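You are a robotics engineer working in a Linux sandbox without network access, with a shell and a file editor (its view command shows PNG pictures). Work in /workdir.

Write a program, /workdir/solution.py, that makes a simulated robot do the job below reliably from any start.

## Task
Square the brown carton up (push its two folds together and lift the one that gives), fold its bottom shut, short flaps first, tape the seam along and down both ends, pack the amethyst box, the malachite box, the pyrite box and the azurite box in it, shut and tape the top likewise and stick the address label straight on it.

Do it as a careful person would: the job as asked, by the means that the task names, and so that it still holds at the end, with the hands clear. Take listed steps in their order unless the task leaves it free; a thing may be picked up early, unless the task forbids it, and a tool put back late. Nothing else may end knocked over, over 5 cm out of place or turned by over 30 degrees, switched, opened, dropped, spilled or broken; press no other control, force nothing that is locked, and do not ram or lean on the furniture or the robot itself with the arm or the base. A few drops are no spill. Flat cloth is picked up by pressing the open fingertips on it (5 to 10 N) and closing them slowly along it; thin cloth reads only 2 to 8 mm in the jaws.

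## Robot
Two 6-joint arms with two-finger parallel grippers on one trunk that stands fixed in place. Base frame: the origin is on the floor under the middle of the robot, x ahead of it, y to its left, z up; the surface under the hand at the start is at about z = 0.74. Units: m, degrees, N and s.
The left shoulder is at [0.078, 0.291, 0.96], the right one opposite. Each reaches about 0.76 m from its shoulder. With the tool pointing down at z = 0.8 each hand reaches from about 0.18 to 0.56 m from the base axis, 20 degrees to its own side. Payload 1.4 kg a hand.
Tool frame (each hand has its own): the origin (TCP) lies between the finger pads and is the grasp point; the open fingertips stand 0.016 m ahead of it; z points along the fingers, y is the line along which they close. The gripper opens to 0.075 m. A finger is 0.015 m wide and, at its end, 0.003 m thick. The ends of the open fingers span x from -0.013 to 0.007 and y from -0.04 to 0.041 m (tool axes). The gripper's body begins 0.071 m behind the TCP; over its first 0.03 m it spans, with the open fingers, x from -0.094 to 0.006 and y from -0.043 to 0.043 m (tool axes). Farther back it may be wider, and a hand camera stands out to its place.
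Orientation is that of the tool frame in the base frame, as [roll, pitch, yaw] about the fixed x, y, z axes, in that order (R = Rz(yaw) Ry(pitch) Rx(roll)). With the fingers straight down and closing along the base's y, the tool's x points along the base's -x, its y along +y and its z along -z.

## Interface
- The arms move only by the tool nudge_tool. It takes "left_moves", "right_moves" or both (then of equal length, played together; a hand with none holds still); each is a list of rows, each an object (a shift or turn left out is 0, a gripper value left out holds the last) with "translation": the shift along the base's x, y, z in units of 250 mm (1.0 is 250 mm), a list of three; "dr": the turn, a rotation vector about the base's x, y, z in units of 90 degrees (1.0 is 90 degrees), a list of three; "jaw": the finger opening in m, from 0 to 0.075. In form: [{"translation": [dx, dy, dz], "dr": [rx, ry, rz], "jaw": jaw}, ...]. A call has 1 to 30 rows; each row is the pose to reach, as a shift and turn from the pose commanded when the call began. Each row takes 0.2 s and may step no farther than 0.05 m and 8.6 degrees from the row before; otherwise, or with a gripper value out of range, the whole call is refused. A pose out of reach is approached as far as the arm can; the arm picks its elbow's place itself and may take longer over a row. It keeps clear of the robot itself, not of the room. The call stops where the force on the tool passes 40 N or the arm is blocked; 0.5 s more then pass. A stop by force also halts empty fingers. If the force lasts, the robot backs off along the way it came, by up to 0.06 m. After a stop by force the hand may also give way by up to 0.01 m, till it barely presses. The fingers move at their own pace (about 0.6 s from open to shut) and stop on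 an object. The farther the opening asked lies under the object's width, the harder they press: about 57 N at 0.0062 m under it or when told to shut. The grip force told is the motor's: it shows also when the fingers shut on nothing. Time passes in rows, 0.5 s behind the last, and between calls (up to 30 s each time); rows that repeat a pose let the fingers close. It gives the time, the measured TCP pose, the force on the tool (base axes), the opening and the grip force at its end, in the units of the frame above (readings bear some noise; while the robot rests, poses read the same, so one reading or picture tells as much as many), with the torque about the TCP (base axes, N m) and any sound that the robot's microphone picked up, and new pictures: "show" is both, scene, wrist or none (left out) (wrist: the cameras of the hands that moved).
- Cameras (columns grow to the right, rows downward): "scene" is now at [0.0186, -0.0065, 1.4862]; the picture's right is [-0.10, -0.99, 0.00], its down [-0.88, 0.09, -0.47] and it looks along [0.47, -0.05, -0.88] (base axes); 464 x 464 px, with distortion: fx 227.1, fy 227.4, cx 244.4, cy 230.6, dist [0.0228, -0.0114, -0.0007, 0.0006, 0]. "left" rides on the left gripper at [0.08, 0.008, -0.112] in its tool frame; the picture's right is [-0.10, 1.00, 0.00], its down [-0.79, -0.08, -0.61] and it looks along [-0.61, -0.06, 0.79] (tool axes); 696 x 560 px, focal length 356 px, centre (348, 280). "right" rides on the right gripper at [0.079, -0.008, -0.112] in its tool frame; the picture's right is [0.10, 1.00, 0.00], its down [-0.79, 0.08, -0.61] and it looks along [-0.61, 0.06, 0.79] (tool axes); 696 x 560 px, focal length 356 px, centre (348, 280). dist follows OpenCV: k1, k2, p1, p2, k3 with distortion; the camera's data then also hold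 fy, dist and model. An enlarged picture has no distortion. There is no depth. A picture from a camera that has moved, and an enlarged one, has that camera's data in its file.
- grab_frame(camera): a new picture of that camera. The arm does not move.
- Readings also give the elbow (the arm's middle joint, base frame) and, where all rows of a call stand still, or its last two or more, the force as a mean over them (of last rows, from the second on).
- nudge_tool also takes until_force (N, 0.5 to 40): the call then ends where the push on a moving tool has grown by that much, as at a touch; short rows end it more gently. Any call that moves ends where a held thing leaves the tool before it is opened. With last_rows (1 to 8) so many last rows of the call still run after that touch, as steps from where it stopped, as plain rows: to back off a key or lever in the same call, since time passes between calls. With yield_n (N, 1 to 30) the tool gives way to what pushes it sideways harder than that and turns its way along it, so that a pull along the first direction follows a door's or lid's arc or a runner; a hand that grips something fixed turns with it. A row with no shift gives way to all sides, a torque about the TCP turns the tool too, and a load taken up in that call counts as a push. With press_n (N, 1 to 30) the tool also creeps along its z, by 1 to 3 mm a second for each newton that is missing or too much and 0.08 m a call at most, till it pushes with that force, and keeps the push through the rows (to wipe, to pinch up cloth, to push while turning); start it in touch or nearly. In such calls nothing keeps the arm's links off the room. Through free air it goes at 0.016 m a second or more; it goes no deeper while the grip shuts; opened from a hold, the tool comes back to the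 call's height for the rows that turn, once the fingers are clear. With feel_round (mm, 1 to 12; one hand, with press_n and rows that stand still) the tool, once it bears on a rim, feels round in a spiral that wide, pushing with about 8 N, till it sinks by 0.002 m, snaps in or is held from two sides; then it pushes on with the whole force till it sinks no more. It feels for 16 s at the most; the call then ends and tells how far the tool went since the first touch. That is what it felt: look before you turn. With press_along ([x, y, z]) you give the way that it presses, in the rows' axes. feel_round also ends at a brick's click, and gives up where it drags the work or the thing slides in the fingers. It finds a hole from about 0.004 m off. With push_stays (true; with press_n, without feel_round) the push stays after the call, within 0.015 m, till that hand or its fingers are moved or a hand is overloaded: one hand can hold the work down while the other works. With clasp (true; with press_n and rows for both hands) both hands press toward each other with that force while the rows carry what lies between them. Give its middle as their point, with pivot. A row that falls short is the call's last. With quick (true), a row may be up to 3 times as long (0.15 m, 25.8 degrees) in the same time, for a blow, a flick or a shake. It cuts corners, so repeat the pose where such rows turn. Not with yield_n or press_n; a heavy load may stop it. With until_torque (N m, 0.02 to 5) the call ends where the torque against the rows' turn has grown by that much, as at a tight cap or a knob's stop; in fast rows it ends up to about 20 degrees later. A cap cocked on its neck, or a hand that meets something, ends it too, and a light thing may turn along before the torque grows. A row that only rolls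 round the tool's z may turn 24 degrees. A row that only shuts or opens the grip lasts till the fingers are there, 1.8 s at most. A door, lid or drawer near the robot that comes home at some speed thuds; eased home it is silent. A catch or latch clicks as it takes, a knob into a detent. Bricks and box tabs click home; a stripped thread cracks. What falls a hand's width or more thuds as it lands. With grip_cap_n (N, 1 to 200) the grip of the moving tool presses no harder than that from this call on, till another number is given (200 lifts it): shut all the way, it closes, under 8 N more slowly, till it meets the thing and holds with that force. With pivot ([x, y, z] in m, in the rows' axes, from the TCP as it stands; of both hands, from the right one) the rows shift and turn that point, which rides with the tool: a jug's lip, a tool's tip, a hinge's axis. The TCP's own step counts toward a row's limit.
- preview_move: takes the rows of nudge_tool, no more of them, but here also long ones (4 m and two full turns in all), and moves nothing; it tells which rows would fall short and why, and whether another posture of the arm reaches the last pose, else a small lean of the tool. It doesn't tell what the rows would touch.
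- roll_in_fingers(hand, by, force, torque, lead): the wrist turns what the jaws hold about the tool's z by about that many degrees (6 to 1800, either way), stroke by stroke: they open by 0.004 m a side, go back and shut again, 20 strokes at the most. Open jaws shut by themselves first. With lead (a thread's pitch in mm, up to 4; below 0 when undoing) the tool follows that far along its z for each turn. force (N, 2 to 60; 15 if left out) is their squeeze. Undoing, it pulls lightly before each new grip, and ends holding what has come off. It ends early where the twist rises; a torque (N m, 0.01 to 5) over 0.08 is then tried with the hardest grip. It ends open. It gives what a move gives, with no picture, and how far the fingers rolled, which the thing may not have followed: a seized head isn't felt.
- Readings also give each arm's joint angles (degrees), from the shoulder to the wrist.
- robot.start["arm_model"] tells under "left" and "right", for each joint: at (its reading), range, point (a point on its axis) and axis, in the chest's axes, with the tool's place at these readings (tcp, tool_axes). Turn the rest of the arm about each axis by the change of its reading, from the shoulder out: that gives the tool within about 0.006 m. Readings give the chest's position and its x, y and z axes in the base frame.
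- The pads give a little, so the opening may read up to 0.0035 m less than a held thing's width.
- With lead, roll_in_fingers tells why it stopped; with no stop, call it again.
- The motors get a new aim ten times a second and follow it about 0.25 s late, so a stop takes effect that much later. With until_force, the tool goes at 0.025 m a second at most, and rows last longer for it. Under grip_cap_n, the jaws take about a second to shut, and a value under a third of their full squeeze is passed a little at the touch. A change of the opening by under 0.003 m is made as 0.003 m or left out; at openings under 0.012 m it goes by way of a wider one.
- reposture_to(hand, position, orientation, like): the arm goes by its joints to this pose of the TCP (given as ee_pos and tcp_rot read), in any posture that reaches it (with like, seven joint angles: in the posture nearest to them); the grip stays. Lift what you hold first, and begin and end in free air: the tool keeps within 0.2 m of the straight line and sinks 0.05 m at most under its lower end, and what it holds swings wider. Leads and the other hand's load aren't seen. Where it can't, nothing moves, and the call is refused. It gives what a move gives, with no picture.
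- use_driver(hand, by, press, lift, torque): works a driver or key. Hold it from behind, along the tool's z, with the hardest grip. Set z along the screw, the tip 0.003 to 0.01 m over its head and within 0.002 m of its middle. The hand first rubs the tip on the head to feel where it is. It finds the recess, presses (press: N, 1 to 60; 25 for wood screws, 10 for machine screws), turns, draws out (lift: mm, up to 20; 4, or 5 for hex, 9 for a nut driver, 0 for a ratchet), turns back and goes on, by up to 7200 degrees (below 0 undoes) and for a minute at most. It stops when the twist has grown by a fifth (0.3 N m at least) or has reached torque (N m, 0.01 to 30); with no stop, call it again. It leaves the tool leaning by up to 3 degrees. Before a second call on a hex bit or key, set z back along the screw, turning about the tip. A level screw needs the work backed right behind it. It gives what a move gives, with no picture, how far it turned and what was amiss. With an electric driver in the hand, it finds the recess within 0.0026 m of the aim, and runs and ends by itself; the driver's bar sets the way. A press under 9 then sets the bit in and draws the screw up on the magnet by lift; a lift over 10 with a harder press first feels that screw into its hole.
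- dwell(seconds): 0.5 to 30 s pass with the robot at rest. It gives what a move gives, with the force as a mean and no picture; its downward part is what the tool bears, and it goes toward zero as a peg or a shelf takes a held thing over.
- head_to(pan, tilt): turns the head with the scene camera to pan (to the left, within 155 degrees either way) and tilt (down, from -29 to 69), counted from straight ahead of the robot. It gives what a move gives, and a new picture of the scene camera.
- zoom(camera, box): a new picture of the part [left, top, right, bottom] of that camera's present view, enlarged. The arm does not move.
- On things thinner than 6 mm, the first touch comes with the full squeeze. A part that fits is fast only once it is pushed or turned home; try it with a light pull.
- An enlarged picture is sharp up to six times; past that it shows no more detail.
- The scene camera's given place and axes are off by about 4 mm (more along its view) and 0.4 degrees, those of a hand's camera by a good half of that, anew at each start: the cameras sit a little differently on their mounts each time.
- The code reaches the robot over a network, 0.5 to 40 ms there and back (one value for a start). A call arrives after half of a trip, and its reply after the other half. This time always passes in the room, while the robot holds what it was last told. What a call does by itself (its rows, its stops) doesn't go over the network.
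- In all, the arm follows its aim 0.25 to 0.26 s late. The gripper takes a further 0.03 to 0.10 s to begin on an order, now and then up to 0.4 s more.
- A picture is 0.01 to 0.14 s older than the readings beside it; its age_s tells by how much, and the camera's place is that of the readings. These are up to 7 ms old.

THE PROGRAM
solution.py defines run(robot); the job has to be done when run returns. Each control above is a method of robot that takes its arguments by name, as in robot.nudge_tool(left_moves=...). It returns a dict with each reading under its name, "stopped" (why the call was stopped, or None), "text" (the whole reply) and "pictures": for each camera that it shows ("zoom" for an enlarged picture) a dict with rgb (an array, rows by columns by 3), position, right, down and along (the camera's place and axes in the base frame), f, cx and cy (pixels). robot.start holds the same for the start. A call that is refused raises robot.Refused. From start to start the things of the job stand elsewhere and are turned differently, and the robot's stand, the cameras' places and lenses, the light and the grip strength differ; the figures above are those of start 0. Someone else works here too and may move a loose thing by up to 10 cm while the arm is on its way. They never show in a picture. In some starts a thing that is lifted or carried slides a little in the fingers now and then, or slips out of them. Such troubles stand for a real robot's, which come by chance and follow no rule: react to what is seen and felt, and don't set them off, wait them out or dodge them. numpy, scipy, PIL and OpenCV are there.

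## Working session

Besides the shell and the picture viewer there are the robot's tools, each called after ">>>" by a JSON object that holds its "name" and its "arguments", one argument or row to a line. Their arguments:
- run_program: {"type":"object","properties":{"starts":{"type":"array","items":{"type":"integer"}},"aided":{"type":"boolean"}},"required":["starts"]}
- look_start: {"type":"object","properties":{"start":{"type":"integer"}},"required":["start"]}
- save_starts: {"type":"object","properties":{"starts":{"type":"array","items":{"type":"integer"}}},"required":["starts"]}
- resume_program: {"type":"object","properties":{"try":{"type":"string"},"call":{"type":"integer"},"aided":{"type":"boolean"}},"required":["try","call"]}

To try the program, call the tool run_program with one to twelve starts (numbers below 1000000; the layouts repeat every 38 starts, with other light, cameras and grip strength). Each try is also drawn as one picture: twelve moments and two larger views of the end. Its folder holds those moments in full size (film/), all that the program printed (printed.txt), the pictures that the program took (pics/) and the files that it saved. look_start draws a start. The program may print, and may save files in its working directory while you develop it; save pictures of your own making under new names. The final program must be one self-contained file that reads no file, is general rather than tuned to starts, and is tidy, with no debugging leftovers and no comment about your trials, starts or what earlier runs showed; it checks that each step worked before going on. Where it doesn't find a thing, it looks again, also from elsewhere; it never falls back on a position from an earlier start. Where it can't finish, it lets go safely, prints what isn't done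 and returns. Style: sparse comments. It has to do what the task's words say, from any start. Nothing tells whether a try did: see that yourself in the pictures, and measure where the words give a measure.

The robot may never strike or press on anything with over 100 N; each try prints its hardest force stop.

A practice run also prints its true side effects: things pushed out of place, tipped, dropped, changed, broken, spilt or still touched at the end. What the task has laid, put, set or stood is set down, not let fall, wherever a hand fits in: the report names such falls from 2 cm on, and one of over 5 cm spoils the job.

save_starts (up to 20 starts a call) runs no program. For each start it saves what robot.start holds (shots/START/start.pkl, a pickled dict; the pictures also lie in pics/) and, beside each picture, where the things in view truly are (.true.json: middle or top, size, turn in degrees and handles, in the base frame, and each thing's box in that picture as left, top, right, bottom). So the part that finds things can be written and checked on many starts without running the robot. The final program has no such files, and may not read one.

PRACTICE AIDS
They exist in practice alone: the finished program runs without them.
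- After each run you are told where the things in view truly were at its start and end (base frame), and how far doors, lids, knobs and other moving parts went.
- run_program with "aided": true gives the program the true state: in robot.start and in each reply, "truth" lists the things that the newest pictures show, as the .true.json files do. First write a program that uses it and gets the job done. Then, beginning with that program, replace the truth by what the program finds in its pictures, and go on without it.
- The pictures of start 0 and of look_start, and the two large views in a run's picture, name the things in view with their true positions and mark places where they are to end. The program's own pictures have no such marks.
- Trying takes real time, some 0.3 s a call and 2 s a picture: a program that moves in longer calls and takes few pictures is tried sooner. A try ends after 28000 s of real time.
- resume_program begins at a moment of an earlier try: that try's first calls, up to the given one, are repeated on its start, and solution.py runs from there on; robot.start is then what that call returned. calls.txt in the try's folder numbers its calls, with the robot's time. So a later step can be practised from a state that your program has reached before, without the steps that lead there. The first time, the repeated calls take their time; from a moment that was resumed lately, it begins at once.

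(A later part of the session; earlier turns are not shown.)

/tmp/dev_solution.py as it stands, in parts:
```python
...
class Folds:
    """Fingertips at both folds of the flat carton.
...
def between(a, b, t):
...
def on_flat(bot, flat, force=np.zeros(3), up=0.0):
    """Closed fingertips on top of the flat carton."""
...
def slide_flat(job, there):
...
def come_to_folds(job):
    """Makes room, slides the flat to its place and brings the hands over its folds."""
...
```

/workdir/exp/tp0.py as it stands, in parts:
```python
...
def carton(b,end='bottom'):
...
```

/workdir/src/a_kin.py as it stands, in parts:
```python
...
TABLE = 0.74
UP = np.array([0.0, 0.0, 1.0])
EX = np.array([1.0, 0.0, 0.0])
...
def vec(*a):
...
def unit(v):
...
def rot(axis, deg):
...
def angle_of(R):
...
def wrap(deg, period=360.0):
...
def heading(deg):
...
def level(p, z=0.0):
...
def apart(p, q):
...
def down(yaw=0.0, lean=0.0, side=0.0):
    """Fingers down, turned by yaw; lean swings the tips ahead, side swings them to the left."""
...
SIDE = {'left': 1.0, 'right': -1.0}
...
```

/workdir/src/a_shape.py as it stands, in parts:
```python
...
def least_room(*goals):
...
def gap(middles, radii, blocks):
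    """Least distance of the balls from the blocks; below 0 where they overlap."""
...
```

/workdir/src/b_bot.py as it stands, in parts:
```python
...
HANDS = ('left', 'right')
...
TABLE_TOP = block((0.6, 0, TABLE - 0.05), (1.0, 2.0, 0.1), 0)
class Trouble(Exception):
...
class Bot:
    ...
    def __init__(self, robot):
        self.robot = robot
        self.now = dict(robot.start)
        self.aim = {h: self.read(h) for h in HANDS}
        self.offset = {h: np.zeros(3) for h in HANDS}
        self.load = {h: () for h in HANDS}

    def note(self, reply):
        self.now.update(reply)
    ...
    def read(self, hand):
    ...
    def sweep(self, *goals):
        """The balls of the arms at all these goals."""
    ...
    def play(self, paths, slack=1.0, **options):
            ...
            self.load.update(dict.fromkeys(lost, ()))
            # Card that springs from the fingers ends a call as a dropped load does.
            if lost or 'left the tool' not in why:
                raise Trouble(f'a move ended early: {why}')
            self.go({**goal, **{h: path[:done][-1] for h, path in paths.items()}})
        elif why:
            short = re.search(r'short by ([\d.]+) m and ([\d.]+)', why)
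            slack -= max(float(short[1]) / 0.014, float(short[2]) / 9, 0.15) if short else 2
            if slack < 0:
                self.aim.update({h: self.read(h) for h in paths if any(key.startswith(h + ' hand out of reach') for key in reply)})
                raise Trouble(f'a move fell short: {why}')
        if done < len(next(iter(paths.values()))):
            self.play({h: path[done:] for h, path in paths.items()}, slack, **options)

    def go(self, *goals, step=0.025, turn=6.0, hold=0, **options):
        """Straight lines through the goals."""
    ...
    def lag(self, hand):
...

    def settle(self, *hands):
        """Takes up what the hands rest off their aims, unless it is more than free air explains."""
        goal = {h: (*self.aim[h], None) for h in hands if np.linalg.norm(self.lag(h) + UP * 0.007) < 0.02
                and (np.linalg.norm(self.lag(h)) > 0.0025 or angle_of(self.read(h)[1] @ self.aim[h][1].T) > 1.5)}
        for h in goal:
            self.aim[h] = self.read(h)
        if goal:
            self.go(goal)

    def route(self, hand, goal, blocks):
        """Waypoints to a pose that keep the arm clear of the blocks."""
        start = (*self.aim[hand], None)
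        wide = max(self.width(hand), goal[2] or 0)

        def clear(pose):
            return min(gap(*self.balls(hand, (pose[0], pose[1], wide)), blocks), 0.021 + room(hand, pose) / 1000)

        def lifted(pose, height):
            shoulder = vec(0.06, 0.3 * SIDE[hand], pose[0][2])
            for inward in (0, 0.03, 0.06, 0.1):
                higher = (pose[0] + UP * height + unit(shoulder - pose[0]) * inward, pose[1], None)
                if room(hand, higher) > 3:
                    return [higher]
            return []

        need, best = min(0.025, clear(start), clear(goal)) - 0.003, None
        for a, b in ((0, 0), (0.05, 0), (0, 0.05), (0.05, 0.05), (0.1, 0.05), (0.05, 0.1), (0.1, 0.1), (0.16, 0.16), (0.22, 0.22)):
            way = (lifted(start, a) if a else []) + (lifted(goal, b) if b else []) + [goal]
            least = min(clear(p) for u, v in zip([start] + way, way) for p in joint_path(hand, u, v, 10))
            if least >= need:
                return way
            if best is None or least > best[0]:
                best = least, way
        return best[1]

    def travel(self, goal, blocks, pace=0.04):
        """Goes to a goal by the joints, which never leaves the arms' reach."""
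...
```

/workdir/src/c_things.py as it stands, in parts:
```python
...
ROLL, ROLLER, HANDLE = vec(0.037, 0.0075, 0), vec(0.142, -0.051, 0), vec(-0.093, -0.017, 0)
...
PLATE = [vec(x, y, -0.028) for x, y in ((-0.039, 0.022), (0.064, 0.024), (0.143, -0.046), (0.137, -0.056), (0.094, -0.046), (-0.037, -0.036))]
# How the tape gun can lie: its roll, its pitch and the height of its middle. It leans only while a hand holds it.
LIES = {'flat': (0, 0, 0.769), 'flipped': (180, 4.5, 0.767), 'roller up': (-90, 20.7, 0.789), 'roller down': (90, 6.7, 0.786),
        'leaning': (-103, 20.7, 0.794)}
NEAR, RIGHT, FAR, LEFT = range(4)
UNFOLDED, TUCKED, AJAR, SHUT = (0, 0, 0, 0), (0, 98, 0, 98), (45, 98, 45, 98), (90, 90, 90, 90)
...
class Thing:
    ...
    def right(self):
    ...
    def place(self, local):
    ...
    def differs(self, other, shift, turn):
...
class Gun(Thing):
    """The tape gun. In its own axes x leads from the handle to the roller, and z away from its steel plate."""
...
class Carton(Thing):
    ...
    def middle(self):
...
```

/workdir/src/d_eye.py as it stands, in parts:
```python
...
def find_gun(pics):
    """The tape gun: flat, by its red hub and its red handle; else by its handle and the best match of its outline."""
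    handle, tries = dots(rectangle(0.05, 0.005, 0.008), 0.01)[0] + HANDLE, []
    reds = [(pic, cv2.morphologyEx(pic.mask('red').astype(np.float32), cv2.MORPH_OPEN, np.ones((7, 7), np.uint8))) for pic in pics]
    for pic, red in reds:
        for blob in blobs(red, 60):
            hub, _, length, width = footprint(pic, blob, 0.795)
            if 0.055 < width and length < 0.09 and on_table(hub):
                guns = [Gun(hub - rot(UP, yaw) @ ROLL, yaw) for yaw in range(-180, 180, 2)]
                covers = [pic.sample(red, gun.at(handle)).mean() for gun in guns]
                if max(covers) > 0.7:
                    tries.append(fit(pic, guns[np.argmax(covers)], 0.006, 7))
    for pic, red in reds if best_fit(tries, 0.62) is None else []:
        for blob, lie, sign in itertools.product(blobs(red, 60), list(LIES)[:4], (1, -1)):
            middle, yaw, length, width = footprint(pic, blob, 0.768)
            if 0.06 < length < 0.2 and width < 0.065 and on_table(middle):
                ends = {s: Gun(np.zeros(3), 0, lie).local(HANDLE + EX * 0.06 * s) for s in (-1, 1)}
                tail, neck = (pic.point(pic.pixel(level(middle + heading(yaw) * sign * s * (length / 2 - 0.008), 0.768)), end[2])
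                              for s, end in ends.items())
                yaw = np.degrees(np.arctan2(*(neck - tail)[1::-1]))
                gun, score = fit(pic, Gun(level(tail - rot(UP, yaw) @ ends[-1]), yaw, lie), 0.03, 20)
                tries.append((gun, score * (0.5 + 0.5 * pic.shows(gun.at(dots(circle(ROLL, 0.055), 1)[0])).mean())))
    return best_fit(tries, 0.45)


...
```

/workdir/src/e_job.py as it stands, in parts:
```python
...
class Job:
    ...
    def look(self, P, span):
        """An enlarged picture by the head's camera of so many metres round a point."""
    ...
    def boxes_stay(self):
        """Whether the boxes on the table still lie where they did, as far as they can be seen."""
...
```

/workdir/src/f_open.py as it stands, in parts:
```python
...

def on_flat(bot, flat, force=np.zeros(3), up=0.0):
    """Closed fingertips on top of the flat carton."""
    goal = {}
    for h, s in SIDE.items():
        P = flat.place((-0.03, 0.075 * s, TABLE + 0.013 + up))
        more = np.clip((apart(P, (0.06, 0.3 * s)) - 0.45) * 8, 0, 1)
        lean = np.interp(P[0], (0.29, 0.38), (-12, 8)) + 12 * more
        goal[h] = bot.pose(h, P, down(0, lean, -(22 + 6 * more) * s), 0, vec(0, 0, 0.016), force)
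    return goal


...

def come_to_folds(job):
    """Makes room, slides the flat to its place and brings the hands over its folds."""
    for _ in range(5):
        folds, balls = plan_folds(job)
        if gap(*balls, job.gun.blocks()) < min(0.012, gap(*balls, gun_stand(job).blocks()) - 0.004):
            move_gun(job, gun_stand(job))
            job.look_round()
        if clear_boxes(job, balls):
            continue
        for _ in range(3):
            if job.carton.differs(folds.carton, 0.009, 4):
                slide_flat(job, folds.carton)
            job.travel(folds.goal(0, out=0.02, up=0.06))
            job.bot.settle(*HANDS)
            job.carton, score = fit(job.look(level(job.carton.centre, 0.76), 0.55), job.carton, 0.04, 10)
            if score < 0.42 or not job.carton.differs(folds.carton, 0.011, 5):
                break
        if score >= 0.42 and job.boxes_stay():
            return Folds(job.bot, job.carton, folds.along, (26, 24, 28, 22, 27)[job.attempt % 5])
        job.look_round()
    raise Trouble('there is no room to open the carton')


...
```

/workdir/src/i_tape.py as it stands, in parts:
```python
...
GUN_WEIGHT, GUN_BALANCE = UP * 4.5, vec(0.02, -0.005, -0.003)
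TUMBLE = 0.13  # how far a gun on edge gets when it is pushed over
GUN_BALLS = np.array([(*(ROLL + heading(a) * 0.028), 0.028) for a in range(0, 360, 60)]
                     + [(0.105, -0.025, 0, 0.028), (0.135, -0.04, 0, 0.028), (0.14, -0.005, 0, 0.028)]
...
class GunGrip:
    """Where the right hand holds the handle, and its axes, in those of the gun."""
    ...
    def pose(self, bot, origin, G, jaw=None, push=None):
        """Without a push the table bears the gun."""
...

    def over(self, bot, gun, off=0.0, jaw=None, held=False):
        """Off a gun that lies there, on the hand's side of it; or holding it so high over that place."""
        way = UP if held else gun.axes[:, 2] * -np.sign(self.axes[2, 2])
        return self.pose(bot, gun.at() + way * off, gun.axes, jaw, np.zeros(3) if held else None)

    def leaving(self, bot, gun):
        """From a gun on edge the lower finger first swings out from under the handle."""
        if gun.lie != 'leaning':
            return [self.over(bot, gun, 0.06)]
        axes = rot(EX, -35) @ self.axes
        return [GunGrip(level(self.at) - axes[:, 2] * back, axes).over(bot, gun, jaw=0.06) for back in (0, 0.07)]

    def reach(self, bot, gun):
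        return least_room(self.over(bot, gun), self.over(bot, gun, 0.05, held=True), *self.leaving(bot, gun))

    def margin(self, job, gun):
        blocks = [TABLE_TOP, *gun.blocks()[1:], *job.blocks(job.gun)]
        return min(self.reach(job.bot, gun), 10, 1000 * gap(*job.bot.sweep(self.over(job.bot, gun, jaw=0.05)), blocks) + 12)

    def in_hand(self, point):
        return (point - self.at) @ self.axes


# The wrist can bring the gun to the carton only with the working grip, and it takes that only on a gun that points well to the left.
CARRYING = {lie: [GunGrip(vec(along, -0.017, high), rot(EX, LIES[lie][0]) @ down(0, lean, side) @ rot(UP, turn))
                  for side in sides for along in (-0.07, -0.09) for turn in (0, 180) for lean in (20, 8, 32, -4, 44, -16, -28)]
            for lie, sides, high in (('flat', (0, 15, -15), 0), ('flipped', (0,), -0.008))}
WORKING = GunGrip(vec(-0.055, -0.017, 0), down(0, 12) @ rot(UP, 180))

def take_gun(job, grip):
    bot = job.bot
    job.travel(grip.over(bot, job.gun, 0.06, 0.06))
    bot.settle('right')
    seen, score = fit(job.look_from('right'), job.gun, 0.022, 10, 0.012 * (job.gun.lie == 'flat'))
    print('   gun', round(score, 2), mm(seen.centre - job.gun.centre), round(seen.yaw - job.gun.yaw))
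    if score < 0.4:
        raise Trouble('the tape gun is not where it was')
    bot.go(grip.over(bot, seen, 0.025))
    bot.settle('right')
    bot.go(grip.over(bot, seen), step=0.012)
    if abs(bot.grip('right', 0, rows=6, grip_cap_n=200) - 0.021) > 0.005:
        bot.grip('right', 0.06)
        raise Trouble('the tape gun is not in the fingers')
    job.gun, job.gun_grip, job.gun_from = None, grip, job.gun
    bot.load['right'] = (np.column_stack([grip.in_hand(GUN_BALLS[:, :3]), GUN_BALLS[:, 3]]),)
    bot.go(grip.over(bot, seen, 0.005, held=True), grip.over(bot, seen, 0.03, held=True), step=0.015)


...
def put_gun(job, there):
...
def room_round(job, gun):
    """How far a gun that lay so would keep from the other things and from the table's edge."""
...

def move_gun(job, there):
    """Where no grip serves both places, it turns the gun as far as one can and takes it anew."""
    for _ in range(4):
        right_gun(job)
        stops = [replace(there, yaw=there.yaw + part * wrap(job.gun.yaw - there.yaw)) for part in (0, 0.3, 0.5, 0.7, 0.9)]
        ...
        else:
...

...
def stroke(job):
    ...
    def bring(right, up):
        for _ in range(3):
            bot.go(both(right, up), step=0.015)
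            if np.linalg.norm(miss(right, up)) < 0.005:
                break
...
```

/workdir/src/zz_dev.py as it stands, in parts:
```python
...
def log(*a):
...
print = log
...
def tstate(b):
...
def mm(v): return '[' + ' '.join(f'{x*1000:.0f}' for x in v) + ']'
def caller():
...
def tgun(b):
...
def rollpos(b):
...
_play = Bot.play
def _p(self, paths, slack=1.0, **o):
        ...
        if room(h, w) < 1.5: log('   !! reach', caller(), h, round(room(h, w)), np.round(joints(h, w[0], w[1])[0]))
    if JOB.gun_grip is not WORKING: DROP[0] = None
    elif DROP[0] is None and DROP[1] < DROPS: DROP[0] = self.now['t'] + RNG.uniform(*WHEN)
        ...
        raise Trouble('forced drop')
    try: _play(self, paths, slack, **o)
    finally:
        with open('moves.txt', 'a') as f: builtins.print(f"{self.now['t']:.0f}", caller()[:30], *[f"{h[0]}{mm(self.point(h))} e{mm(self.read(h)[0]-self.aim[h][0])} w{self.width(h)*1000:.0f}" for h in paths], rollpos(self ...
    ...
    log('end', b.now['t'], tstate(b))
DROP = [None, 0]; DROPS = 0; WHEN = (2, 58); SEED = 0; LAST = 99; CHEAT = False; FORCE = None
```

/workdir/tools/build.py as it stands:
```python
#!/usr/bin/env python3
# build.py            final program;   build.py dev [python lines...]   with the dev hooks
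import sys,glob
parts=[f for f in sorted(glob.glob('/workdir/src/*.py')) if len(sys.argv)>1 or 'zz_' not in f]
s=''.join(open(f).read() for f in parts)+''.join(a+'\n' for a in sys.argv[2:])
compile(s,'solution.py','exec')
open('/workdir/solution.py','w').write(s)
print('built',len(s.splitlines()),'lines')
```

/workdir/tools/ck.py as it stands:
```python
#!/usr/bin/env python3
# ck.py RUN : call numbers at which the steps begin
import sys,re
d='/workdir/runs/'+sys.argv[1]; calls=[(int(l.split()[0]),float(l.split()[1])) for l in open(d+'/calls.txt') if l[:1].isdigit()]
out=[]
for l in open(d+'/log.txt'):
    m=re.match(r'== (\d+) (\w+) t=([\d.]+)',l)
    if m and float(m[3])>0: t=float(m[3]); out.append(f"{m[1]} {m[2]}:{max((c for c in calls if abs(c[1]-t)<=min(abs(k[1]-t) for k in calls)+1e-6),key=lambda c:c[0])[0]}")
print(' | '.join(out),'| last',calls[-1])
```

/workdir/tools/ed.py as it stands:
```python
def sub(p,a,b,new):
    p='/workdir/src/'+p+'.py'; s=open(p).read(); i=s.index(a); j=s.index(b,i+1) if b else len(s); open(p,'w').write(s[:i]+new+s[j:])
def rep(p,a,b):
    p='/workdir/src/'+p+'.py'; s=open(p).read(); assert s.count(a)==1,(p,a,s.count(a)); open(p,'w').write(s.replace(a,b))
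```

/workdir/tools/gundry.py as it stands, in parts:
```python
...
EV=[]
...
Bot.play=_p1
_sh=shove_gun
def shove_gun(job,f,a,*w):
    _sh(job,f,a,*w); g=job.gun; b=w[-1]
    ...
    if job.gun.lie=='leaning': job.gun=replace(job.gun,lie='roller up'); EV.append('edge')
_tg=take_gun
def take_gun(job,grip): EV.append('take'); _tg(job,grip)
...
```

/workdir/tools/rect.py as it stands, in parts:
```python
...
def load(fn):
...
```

```bash
cd /workdir && rm -rf old/src6 && cp -r src old/src6 && python3 - <<'E'
exec(open('tools/ed.py').read())
# --- gun lies
sub('c_things',"# How the tape gun can lie","NEAR, RIGHT",'''# How the tape gun can lie: its roll, its pitch and the height of its middle.
RESTING = {'flat': (0, 0, 0.769), 'flipped': (180, 4.5, 0.767), 'roller up': (-90, 20.7, 0.789), 'roller down': (90, 6.7, 0.786)}
LIES = {**RESTING, 'rising': (-103, 20.7, 0.794), 'tipping right': (-40, 16.5, 0.79), 'tipping left': (40, 5, 0.788)}
''')
rep('d_eye',"list(LIES)[:4]","RESTING")
rep('i_tape',"TUMBLE = 0.13  # how far a gun on edge gets when it is pushed over\n",
'''# How a fallen gun is held so that it tips on towards its plate; then how the hand swings off it, and how far it tips to its right.
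NEXT_LIE = {'flipped': 'rising', 'roller up': 'tipping right', 'roller down': 'tipping left'}
RELEASE = {'rising': (-35, 0), 'tipping right': (-50, 0.028), 'tipping left': (50, -0.028)}
''')
sub('i_tape',"    def leaving(","    def reach(",'''    def leaving(self, bot, gun):
        """From a tilted gun the lower finger first swings out from under the handle."""
        if gun.lie not in RELEASE:
            return [self.over(bot, gun, 0.06)]
        swing, aside = RELEASE[gun.lie]
        axes, fallen = rot(EX, swing) @ self.axes, replace(gun, centre=gun.centre + gun.right * aside)
        return [GunGrip(level(self.at) - axes[:, 2] * back, axes).over(bot, fallen, jaw=0.066) for back in (0, 0.07)]

''')
sub('i_tape',"    def over(self, bot, gun, off","    def leaving(",'''    def over(self, bot, gun, off=0.0, jaw=None, held=False):
        """So high over a gun that lies there, or holding it so high over that place."""
        return self.pose(bot, gun.at(up=off), gun.axes, jaw, np.zeros(3) if held else None)

''')
sub('i_tape',"CARRYING = {","WORKING = ",'''CARRYING = {lie: [GunGrip(vec(along, -0.017, -0.008 * (lie == 'flipped')), rot(EX, -roll) @ down(0, lean, side) @ rot(UP, turn))
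                  for side in ((0, 15, -15) if lie == 'flat' else (0,)) for along in (-0.07, -0.09) for turn in (0, 180)
                  for lean in (20, 8, 32, -4, 44, -16, -28)] for lie, (roll, _, _) in RESTING.items()}
''')
rep('i_tape',"grip_cap_n=200) - 0.021) > 0.005:","grip_cap_n=200) - 0.0225) > 0.0065:")
sub('i_tape',"def shove_gun(","def move_gun(",'''def drag_gun(job, shift):
    """Closed fingertips press on the roll and draw the gun along."""
    bot, blocks, force = job.bot, job.blocks() + [TABLE_TOP], unit(shift) * 7 - UP * 10
    top = job.gun.at(ROLL, 0.031 if job.gun.lie in ('flat', 'flipped') else 0.058)

    def at(R, P, push=None):
        return {'right': bot.pose('right', P, R, 0, force=push)}

    def merit(R):
        return min(least_room(at(R, top + UP * 0.04), at(R, top), at(R, top + shift, force), at(R, top + shift + UP * 0.04)),
                   1000 * gap(*bot.sweep(at(R, top + UP * 0.02)), blocks), 12) - 6 * R[2, 2]
    R = max((down(*a) for a in itertools.product(range(-120, 61, 30), (-20, 0, 15, 30, 45), (0, 20, -20))), key=merit)
    job.travel(at(R, top + UP * 0.04))
    bot.settle('right')
    bot.go(at(R, top), at(R, top, UP * force[2]), at(R, top, force), at(R, top + shift, force), at(R, top + shift), step=0.008)
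    bot.go(at(R, top + shift + UP * 0.04))


def roll_over(job):
    lying, lie = job.gun, NEXT_LIE[job.gun.lie]

    def merit(gun):
        fallen = Gun(gun.centre + gun.right * RELEASE[lie][1] * 2, gun.yaw)
        return 200 * min(room_round(job, gun), room_round(job, fallen), 0.04) - 10 * apart(gun.centre, lying.centre)
    spots = [lying.centre] + [vec(x, y, 0) for x in (0.42, 0.47, 0.52) for y in (-0.38, -0.44, -0.5)]
    places = [gun for yaw in range(0, 360, 24) for gun in sorted((Gun(P, lying.yaw + yaw, lie) for P in spots), key=merit)[-3:]]
    grips = sorted(((grip.margin(job, lying), grip) for grip in CARRYING[lying.lie]), key=lambda rated: rated[0])[-14:]
    best, grip, there = max(((min(margin, grip.margin(job, gun)) + merit(gun) - 0.01 * abs(wrap(gun.yaw - lying.yaw)), grip, gun)
                             for gun in places for margin, grip in grips), key=lambda plan: plan[0])
    print('   roll', round(best, 1), round(grip.margin(job, lying)), round(grip.margin(job, there)), mm(there.centre[:2]), round(wrap(there.yaw)), mm(grip.at), np.round(grip.axes[:, 2], 2))
    take_gun(job, grip)
    put_gun(job, there)


def right_gun(job):
    """Brings a fallen gun within reach and, a quarter turn at a time, on to its plate."""
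    def best_margin(gun, count=None):
        return max(grip.margin(job, gun) for grip in CARRYING[gun.lie][:count])

    def merit(shift):
        moved = replace(job.gun, centre=job.gun.centre + shift)
        return min(best_margin(moved, 28), 1000 * room_round(job, moved))
    for _ in range(7):
        print('   lies', job.gun.lie, mm(job.gun.centre[:2]), round(job.gun.yaw), tgun(job.bot))
        if best_margin(job.gun) <= 2:
            drag_gun(job, max((heading(a) * d for a in range(0, 360, 45) for d in (0.06, 0.12)), key=merit))
        elif job.gun.lie != 'flat':
            roll_over(job)
        else:
            return
        see_gun(job)
    raise Trouble('the tape gun cannot be set right')


''')
# --- flat slide
sub('f_open',"def on_flat(","def come_to_folds(",'''def slide_flat(job, there, pull):
    """Closed fingertips press on the flat carton and draw it along, each with this force."""
    bot, flat = job.bot, job.carton
    spots = {h: vec(-0.03, 0.085 * s, TABLE + 0.013) for h, s in SIDE.items()}

    def on(carton, press=0.0, drag=0.0, up=0.0):
        goal = {}
        for h, s in SIDE.items():
            P, way = carton.place(spots[h]) + UP * up, there.place(spots[h]) - flat.place(spots[h])
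            more = np.clip((apart(P, (0.06, 0.3 * s)) - 0.45) * 8, 0, 1)
            lean = np.interp(P[0], (0.29, 0.38), (-12, 8)) + 12 * more
            goal[h] = bot.pose(h, P, down(0, lean, -(22 + 6 * more) * s), 0, vec(0, 0, 0.016),
                               way / max(np.linalg.norm(way), 0.012) * drag - UP * press)
        return goal
    job.travel(on(flat, up=0.03))
    bot.settle(*HANDS)
    bot.go(on(flat), on(flat, 4), step=0.008)
    bot.go(*[on(between(flat, there, t), 4, pull) for t in np.linspace(0, 1, 5)], step=0.01)
    bot.go(on(there, 2), on(there), on(there, up=0.04), step=0.01)
    job.carton = there


''')
rep('f_open','''        for _ in range(3):
            if job.carton.differs(folds.carton, 0.009, 4):
                slide_flat(job, folds.carton)''','''        for pull in (4, 4.5, 5.5):
            if job.carton.differs(folds.carton, 0.009, 4):
                slide_flat(job, folds.carton, pull)''')
rep('f_open','''        if score >= 0.42 and job.boxes_stay():
            return Folds(job.bot, job.carton, folds.along, (26, 24, 28, 22, 27)[job.attempt % 5])
''','''        found = Folds(job.bot, job.carton, folds.along, (26, 24, 28, 22, 27)[job.attempt % 5])
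        print('   folds', mm(folds.carton.centre[:2]), round(folds.carton.yaw), round(folds.reach()), 'found', mm(job.carton.centre[:2]), round(job.carton.yaw), round(found.reach()))
        if score >= 0.42 and found.reach() > min(0, folds.reach() - 4) and job.boxes_stay():
            return found
''')
# --- astray
rep('b_bot',"        self.load = {h: () for h in HANDS}\n","        self.load = {h: () for h in HANDS}\n        self.astray = set()\n")
sub('b_bot',"            if slack < 0:","        if done <",'''            hands = {h for h in paths if any(key.startswith(h + ' hand out of reach') for key in reply)}
            self.astray |= hands
            if slack < 0:
                self.aim.update({h: self.read(h) for h in hands})
                raise Trouble(f'a move fell short: {why}')
''')
sub('b_bot',"    def settle(","    def route(",'''    def settle(self, *hands):
        """Takes up what the hands rest off their aims, unless it is more than free air or a row that fell short explains."""
        goal = {h: (*self.aim[h], None) for h in hands
                if np.linalg.norm(self.lag(h) + UP * 0.007) < (0.045 if h in self.astray else 0.02)
                and (np.linalg.norm(self.lag(h)) > 0.0025 or angle_of(self.read(h)[1] @ self.aim[h][1].T) > 1.5)}
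        self.astray -= set(hands)
        for h in goal:
            self.aim[h] = self.read(h)
        if goal:
            self.go(goal)

''')
# --- dev hook
sub('zz_dev',"    if JOB.gun_grip is not WORKING: DROP[0] = None","    try: _play(self, paths, slack, **o)\n    finally",'''    free = JOB.gun_grip is WORKING and 'right' in paths and self.load['right'] and 'carry_gun' in caller() and len(paths['right']) > 8
    if free and DROP[1] < DROPS and RNG.uniform() < CHANCE:
        k = int(len(paths['right']) * RNG.uniform(0.15, 0.95)); DROP[1] += 1; d, DROP[1] = DROP[1], 99
        _play(self, {h: p[:k] for h, p in paths.items()}, slack, **o)
        log('  FORCED DROP', caller(), rollpos(self)); self.load['right'] = ()
        p, R = self.aim['right']; _play(self, {'right': [(p, R, 0.06)] * 4 + [(p - R[:, 2] * 0.015 * i + UP * 0.005 * i, R, 0.06) for i in (1, 2, 3, 4)] + [(p - R[:, 2] * 0.06 + UP * 0.02, R, 0.0)] * 3}, 5); DROP[1] = d
        JOB.look((0.42, -0.2, 0.8), 0.7); log('     fell', tgun(self), tstate(self))
        raise Trouble('forced drop')
''')
rep('zz_dev',"WHEN = (2, 58);","CHANCE = 0.6;")
E
grep -n "stand_on_edge\|shove_gun\|TUMBLE\|on_flat" src/*.py
python3 - <<'E'
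s=open('/workdir/tools/gundry.py').read()
a=s.index('_sh=shove_gun'); b=s.index('_tg=take_gun')
s=s[:a]+'''_sh=drag_gun
def drag_gun(job,shift):
    _sh(job,shift); job.gun=replace(job.gun,centre=job.gun.centre+shift); EV.append('drag')
_sg=see_gun
def see_gun(job):
    _sg(job); g=job.gun
    if g.lie=='rising': job.gun=replace(g,lie='roller up'); EV.append('edge')
    elif g.lie in RELEASE: job.gun=Gun(g.centre+g.right*RELEASE[g.lie][1],g.yaw); EV.append('flat')
_ro=roll_over
def roll_over(job):
    l=job.gun; _pg=put_gun
    def spy(job,there):
        g=job.gun_grip; EV.append(f'[{g.margin(job,there):.0f} y{wrap(there.yaw):.0f}]'); _pg(job,there)
    globals()['put_gun']=spy
    try: _ro(job)
    finally: globals()['put_gun']=_pg
'''+s[b:]
open('/workdir/tools/gundry.py','w').write(s)
E
cd /workdir && (timeout 550 python3 tools/gundry.py 0 14 > /tmp/gd0.txt 2>&1 &  timeout 550 python3 tools/gundry.py 14 28 > /tmp/gd1.txt 2>&1; wait); cat /tmp/gd0.txt /tmp/gd1.txt | cut -c1-200
```

```text
0 flat [ 0.37 -0.57] -174 edge 0.3 spot [ 0.39 -0.07] take take ok 3s
1 flipped [ 0.6  -0.53] 162 edge 0.2 spot [ 0.37 -0.07] drag take [-41 y-174] edge drag take [-41 y-174] flat take take ok 13s
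2 flipped [ 0.38 -0.31] -147 edge 0.25 spot [ 0.37 -0.07] take [-41 y165] edge take [-41 y165] flat take take ok 10s
3 flat [ 0.36 -0.32] 30 edge 0.2 spot [ 0.35 -0.11] take take ok 3s
4 flipped [ 0.45 -0.26] -151 edge 0.25 spot [ 0.37 -0.07] take [-41 y-127] edge take [-41 y-127] flat take take ok 10s 
        carton put_gun<spy<roll_over<roll_over<right_gun<mo (0,) 
        carton grip<put_gun<spy<roll_over<roll_over<right_g (0,)
5 roller down [ 0.55 -0.41] -77 edge 0.2 spot [ 0.37 -0.07] take [-41 y-53] flat take take ok 6s
6 flipped [ 0.4  -0.46] -45 edge 0.2 spot [ 0.37 -0.09] take [-41 y-45] edge take [-41 y-45] flat take take ok 10s 
        reach right put_gun<spy<roll_over<roll_over<right_gun<mo (-5, [-48, 14, 141, 12, 47, -7])
7 flat [ 0.59 -0.32] -99 edge 0.25 spot [ 0.37 -0.07] take take ok 3s
8 roller up [ 0.62 -0.47] 104 edge 0.25 spot [ 0.37 -0.07] drag drag take [-41 y-160] flat take take ok 9s 
        carton drag_gun<drag_gun<right_gun<move_gun<move_gu (-9,)
9 roller up [ 0.38 -0.38] 100 edge 0.2 spot [ 0.37 -0.09] take [-41 y172] flat take take ok 6s
10 flipped [ 0.6  -0.53] 88 edge 0.2 spot [ 0.35 -0.13] drag take [-41 y-176] edge drag take [-41 y-176] flat take take ok 13s
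11 flipped [ 0.45 -0.38] -170 edge 0.25 spot [ 0.37 -0.11] take [-41 y-122] edge take [-41 y-122] flat take take ok 9s 
        reach right put_gun<spy<roll_over<roll_over<right_gun<mo (-2, [-2, 53, 141, -90, 97, -104])
12 flipped [ 0.6  -0.52] -115 edge 0.2 spot [ 0.37 -0.07] drag take [-41 y-115] edge take [-41 y-115] flat take take ok 11s
13 flat [ 0.57 -0.31] -86 edge 0.35 spot [ 0.44 -0.07] take take ok 3s 
        carton carry_gun<put_gun<move_gun<move_gun<trial (-3,)
14 roller up [ 0.47 -0.33] 78 edge 0.25 spot [ 0.37 -0.11] take [-41 y-162] flat take take ok 6s
15 flipped [ 0.56 -0.47] -164 edge 0.25 spot [ 0.37 -0.07] drag take [-41 y-164] edge drag take [-41 y-164] flat take take ok 13s
16 flat [ 0.43 -0.55] -55 edge 0.25 spot [ 0.37 -0.1 ] take take ok 3s
17 flat [ 0.33 -0.4 ] -47 edge 0.25 spot [ 0.37 -0.07] take take ok 3s
18 roller down [ 0.52 -0.49] -150 edge 0.3 spot [ 0.39 -0.07] drag take [-41 y66] flat take take ok 8s
19 flipped [ 0.59 -0.49] -158 edge 0.3 spot [ 0.39 -0.07] drag take [-41 y-158] edge drag take [-41 y-158] flat take take ok 13s
20 flipped [ 0.44 -0.54] 8 edge 0.3 spot [ 0.39 -0.07] take [-41 y-64] edge take [-41 y-64] flat take take ok 10s 
        reach right put_gun<spy<roll_over<roll_over<right_gun<mo (-1, [-52, 56, 138, -89, 24, 46])
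21 flipped [ 0.49 -0.35] -148 edge 0.2 spot [ 0.35 -0.13] take [-41 y-172] edge take [-41 y-148] flat take take ok 10s 
        carton put_gun<spy<roll_over<roll_over<right_gun<mo (-2,) 
        carton grip<put_gun<spy<roll_over<roll_over<right_g (-2,)
22 flat [ 0.35 -0.55] 55 edge 0.2 spot [ 0.35 -0.13] take take ok 3s
23 flat [ 0.5  -0.54] -139 edge 0.25 spot [ 0.37 -0.08] take take ok 3s
24 flipped [ 0.42 -0.39] 2 edge 0.3 spot [ 0.39 -0.08] take [-41 y-46] edge take [-41 y-46] flat take take ok 9s
25 flat [ 0.32 -0.51] 96 edge 0.2 spot [ 0.37 -0.11] take take ok 3s
26 roller up [ 0.36 -0.56] 77 edge 0.3 spot [ 0.39 -0.07] take [-41 y149] flat take take ok 6s
27 flipped [ 0.39 -0.54] -64 edge 0.2 spot [ 0.34 -0.14] take [-41 y-64] edge take [-41 y-112] flat take take ok 9s
```

```bash
cd /workdir && python3 - <<'E'
exec(open('tools/ed.py').read())
sub('i_tape',"    def margin(self, job, gun):","    def in_hand(",'''    def margin(self, job, gun):
        arm = job.bot.sweep(self.over(job.bot, gun, jaw=0.05))
        return min(self.reach(job.bot, gun), 10, 1000 * gap(*arm, [TABLE_TOP, *gun.blocks()[1:]]) + 12, 500 * gap(*arm, job.blocks(job.gun)) + 6)

''')
rep('i_tape',"        return 200 * min(room_round(job, gun), room_round(job, fallen), 0.04) - 10 * apart(gun.centre, lying.centre)\n",
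"""        return (200 * min(room_round(job, gun), room_round(job, fallen), 0.04) - 10 * apart(gun.centre, lying.centre)
                - 60 * max(0, apart(gun.at(HANDLE), (0.06, -0.3)) - 0.47))
""")
s=open('/workdir/tools/gundry.py').read()
s=s.replace("EV.append(f'[{g.margin(job,there):.0f} y{wrap(there.yaw):.0f}]')","EV.append(f'[{there.centre[0]:.2f} {there.centre[1]:.2f} y{wrap(there.yaw):.0f}]')")
open('/workdir/tools/gundry.py','w').write(s)
E
(timeout 550 python3 tools/gundry.py 0 20 > /tmp/gd0.txt 2>&1 &  timeout 550 python3 tools/gundry.py 20 44 > /tmp/gd1.txt 2>&1; wait); cat /tmp/gd0.txt /tmp/gd1.txt | cut -c1-200 | grep -v "flat \[.*take take ok [0-9]s$"; python3 tools/build.py dev "LAST=9; FORCE='096_start17/ck_13.pkl'; LAST=14"; python3 tools/ck.py 096_start17
```

```text
1 flipped [ 0.6  -0.53] 162 edge 0.2 spot [ 0.37 -0.07] drag take [0.42 -0.38 y162] edge take [0.42 -0.38 y162] flat take take ok 11s
2 flipped [ 0.38 -0.31] -147 edge 0.25 spot [ 0.37 -0.07] take [0.42 -0.38 y165] edge take [0.42 -0.38 y165] flat take take ok 10s
4 flipped [ 0.45 -0.26] -151 edge 0.25 spot [ 0.37 -0.07] take [0.47 -0.38 y-127] edge take [0.47 -0.38 y-127] flat take take ok 10s
5 roller down [ 0.55 -0.41] -77 edge 0.2 spot [ 0.37 -0.07] take [0.42 -0.44 y-53] flat take take ok 6s
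6 flipped [ 0.4  -0.46] -45 edge 0.2 spot [ 0.37 -0.09] take [0.40 -0.46 y-45] edge take [0.42 -0.44 y-45] flat take take ok 10s 
        reach right put_gun<spy<roll_over<roll_over<right_gun<mo (-5, [-48, 14, 141, 12, 47, -7])
8 roller up [ 0.62 -0.47] 104 edge 0.25 spot [ 0.37 -0.07] drag drag take [0.42 -0.38 y176] flat take take ok 9s 
        carton drag_gun<drag_gun<right_gun<move_gun<move_gu (-9,)
9 roller up [ 0.38 -0.38] 100 edge 0.2 spot [ 0.37 -0.09] take [0.38 -0.38 y172] flat take take ok 6s
10 flipped [ 0.6  -0.53] 88 edge 0.2 spot [ 0.35 -0.13] drag take [0.47 -0.44 y-128] edge take [0.47 -0.44 y-128] flat take take ok 11s
11 flipped [ 0.45 -0.38] -170 edge 0.25 spot [ 0.37 -0.11] take [0.42 -0.44 y-170] edge take [0.42 -0.44 y-170] flat take take ok 9s
12 flipped [ 0.6  -0.52] -115 edge 0.2 spot [ 0.37 -0.07] drag take [0.42 -0.44 y-163] edge take [0.42 -0.44 y-163] flat take take ok 11s
14 roller up [ 0.47 -0.33] 78 edge 0.25 spot [ 0.37 -0.11] take [0.42 -0.38 y-162] flat take take ok 6s 
        reach right carry_gun<put_gun<spy<roll_over<roll_over<ri (-5, [-10, 36, 47, 93, 102, 35])
15 flipped [ 0.56 -0.47] -164 edge 0.25 spot [ 0.37 -0.07] drag take [0.42 -0.44 y-164] edge take [0.42 -0.44 y-164] flat take take ok 11s
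18 roller down [ 0.52 -0.49] -150 edge 0.3 spot [ 0.39 -0.07] drag take [0.44 -0.40 y66] flat take take ok 8s
19 flipped [ 0.59 -0.49] -158 edge 0.3 spot [ 0.39 -0.07] drag take [0.42 -0.44 y-158] edge take [0.42 -0.44 y178] flat take take ok 11s
20 flipped [ 0.44 -0.54] 8 edge 0.3 spot [ 0.39 -0.07] take [0.44 -0.54 y-64] edge take [0.44 -0.54 y-64] flat take take ok 9s 
        reach right put_gun<spy<roll_over<roll_over<right_gun<mo (-1, [-52, 56, 138, -89, 24, 46])
21 flipped [ 0.49 -0.35] -148 edge 0.2 spot [ 0.35 -0.13] take [0.42 -0.38 y164] edge take [0.42 -0.38 y-172] flat take take ok 10s
24 flipped [ 0.42 -0.39] 2 edge 0.3 spot [ 0.39 -0.08] take [0.42 -0.39 y-46] edge take [0.42 -0.44 y-46] flat take take ok 9s
26 roller up [ 0.36 -0.56] 77 edge 0.3 spot [ 0.39 -0.07] take [0.42 -0.44 y173] flat take take ok 6s
27 flipped [ 0.39 -0.54] -64 edge 0.2 spot [ 0.34 -0.14] take [0.39 -0.54 y-64] edge take [0.39 -0.54 y-112] flat take take ok 9s
29 flipped [ 0.45 -0.41] -85 edge 0.25 spot [ 0.37 -0.07] take [0.45 -0.41 y-133] edge take [0.45 -0.41 y-133] flat take take ok 9s
30 flipped [ 0.43 -0.55] 33 edge 0.25 spot [ 0.37 -0.07] take [0.42 -0.50 y-159] edge take [0.42 -0.50 y-159] flat take take ok 9s
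31 roller down [ 0.61 -0.48] 33 edge 0.25 spot [ 0.37 -0.1 ] take [0.42 -0.50 y-63] flat take take ok 6s 
        reach right carry_gun<put_gun<spy<roll_over<roll_over<ri (0, [-14, 41, 59, 88, 112, 18])
32 roller up [ 0.47 -0.46] -64 edge 0.3 spot [ 0.39 -0.07] take [0.47 -0.46 y-88] flat take take ok 6s 
        carton put_gun<spy<roll_over<roll_over<right_gun<mo (-22,)
33 flipped [ 0.47 -0.28] -88 edge 0.3 spot [ 0.39 -0.07] drag take [0.42 -0.38 y176] edge take [0.42 -0.38 y176] flat take take ok 11s
35 roller down [ 0.56 -0.28] 113 edge 0.25 spot [ 0.37 -0.11] drag drag drag drag drag drag drag TROUBLE the tape gun cannot be set right 11s 
        carton drag_gun<drag_gun<right_gun<move_gun<move_gu (-47,)
36 roller down [ 0.42 -0.29] -35 edge 0.3 spot [ 0.39 -0.08] drag take [0.42 -0.44 y-59] flat take take ok 7s
37 flipped [ 0.5  -0.56] 73 edge 0.2 spot [ 0.37 -0.11] take [0.42 -0.50 y-143] edge take [0.42 -0.50 y-143] flat take take ok 9s
39 roller up [ 0.46 -0.54] -70 edge 0.25 spot [ 0.37 -0.07] take [0.46 -0.54 y-94] flat take take ok 6s
40 roller up [ 0.59 -0.42] -58 edge 0.3 spot [ 0.39 -0.12] take [0.47 -0.44 y-82] flat take take ok 6s 
        carton put_gun<spy<roll_over<roll_over<right_gun<mo (-62,) 
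        carton grip<put_gun<spy<roll_over<roll_over<right_g (-3,) 
        carton travel<travel<park<see_gun<see_gun<right_gun (-33,)
41 flipped [ 0.54 -0.54] 118 edge 0.2 spot [ 0.37 -0.07] drag take [0.42 -0.38 y166] edge take [0.42 -0.38 y166] flat take take ok 11s
43 flipped [ 0.29 -0.57] 122 edge 0.2 spot [ 0.37 -0.11] take [0.29 -0.57 y122] edge take [0.29 -0.57 y122] flat take take ok 9s
built 2572 lines
1 calibrate:6 | 2 square_up:15 | 3 stand_up:119 | 4 fold_short_flaps:152 | 5 fold_long_flaps:169 | 6 tape_end:186 | 7 turn_round:236 | 8 tape_end:257 | 9 turn_upright:307 | 10 pack:338 | 11 fold_short_flaps:449 | 12 fold_long_flaps:479 | 13 tape_end:508 | last (664, 1117.2)
```

```bash
cd /workdir && python3 - <<'E'
exec(open('tools/ed.py').read())
rep('i_tape',"arm = job.bot.sweep(self.over(job.bot, gun, jaw=0.05))","arm = job.bot.sweep(self.over(job.bot, gun, jaw=0.05), *self.leaving(job.bot, gun)[1:])")
E
for s in 32 40; do python3 tools/gundry.py $s $((s+1)); done; python3 tools/build.py dev "FORCE='096_start17/ck_13.pkl'; LAST=14"
```

```text
32 roller up [ 0.47 -0.46] -64 edge 0.3 spot [ 0.39 -0.07] take [0.47 -0.46 y-64] flat take take ok 6s
40 roller up [ 0.59 -0.42] -58 edge 0.3 spot [ 0.39 -0.12] take [0.47 -0.50 y-58] flat take take ok 6s 
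        reach right put_gun<spy<roll_over<roll_over<right_gun<mo (-2, [-34, 42, 152, -90, 70, 44])
built 2572 lines
```

>>> {"name": "resume_program", "arguments": {
  "try": "096_start17",
  "call": 531,
  "aided": true
}}

```text
start 17: the program ran to its end; ended at 1178 s after 157 calls; force stops 0; side effects: none; picture: runs/106_start17/film.png
truly, at the start (base frame, m): brown carton middle [0.288, 0.007, 0.742], turned -67.0 degrees; amethyst box middle [0.247, 0.242, 0.757], turned 76.0 degrees; brown carton inside top [0.249, -0.01, 0.813], turned -67.0 degrees; malachite box middle [0.347, 0.206, 0.757], turned 162.0 degrees; pyrite box middle [0.402, 0.34, 0.757], turned -166.0 degrees; azurite box middle [0.299, 0.334, 0.757], turned -10.0 degrees; address label middle [0.437, 0.221, 0.815], turned -90.0 degrees; brown carton left wall middle [0.274, 0.039, 0.748], turned to 2.0 degrees (shut 90.0, open 0.0); brown carton left bottom flap middle [0.2, 0.007, 0.748], turned to 0.0 degrees (shut 90.0, open 0.0); brown carton front bottom flap middle [0.211, -0.026, 0.742], turned to 0.0 degrees (shut 90.0, open 0.0); brown carton left top flap middle [0.347, 0.071, 0.748], turned to 0.0 degrees (shut 90.0, open 0.0); brown carton front top flap middle [0.365, 0.04, 0.742], turned to 0.0 degrees (shut 90.0, open 0.0); brown carton back wall middle [0.344, -0.121, 0.751], turned to 178.0 degrees (shut 90.0, open 0.0); brown carton back bottom flap middle [0.267, -0.155, 0.751], turned to 0.0 degrees (shut 90.0, open 0.0); brown carton back top flap middle [0.42, -0.088, 0.751], turned to 0.0 degrees (shut 90.0, open 0.0); label feeder middle [0.463, 0.221, 0.777], turned -90.0 degrees
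truly, at the end (base frame, m): brown carton middle [0.289, -0.065, 0.79], turned 96.0 degrees; amethyst box middle [0.396, -0.025, 0.763], turned -175.0 degrees; malachite box middle [0.321, -0.033, 0.763], turned -176.0 degrees; pyrite box middle [0.325, -0.088, 0.763], turned -177.0 degrees; azurite box middle [0.401, -0.082, 0.763], turned -178.0 degrees; address label middle [0.437, 0.221, 0.815], turned -90.0 degrees; red tape gun middle [0.436, -0.342, 0.789], turned 161.0 degrees; brown carton left wall middle [0.371, -0.164, 0.79], turned to 90.0 degrees (shut 90.0, open 0.0); brown carton left top flap middle [0.367, -0.129, 0.829], turned to 98.1 degrees (shut 90.0, open 0.0)
truly, parts that move: brown carton left wall turns from 90 (shut) to 0 (open) degrees: 2 at the start, 2 to 135 on the way, 90 at the end; brown carton left bottom flap turns from 90 (shut) to 0 (open) degrees: 0 at the start, 0 to 165 on the way, 89.9 at the end; brown carton front bottom flap turns from 90 (shut) to 0 (open) degrees: 0 at the start, 0 to 91.2 on the way, 90.2 at the end; brown carton left top flap turns from 90 (shut) to 0 (open) degrees: 0 at the start, 0 to 161.7 on the way, 98.1 at the end; brown carton front top flap turns from 90 (shut) to 0 (open) degrees: 0 at the start, -1 to 72.3 on the way, 41.6 at the end; brown carton back wall turns from 90 (shut) to 0 (open) degrees: 178 at the start, 45 to 178 on the way, 90 at the end; brown carton back bottom flap turns from 90 (shut) to 0 (open) degrees: 0 at the start, -7.2 to 90.9 on the way, 90.2 at the end; brown carton back top flap turns from 90 (shut) to 0 (open) degrees: 0 at the start, -7.6 to 81 on the way, 43.9 at the end
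```

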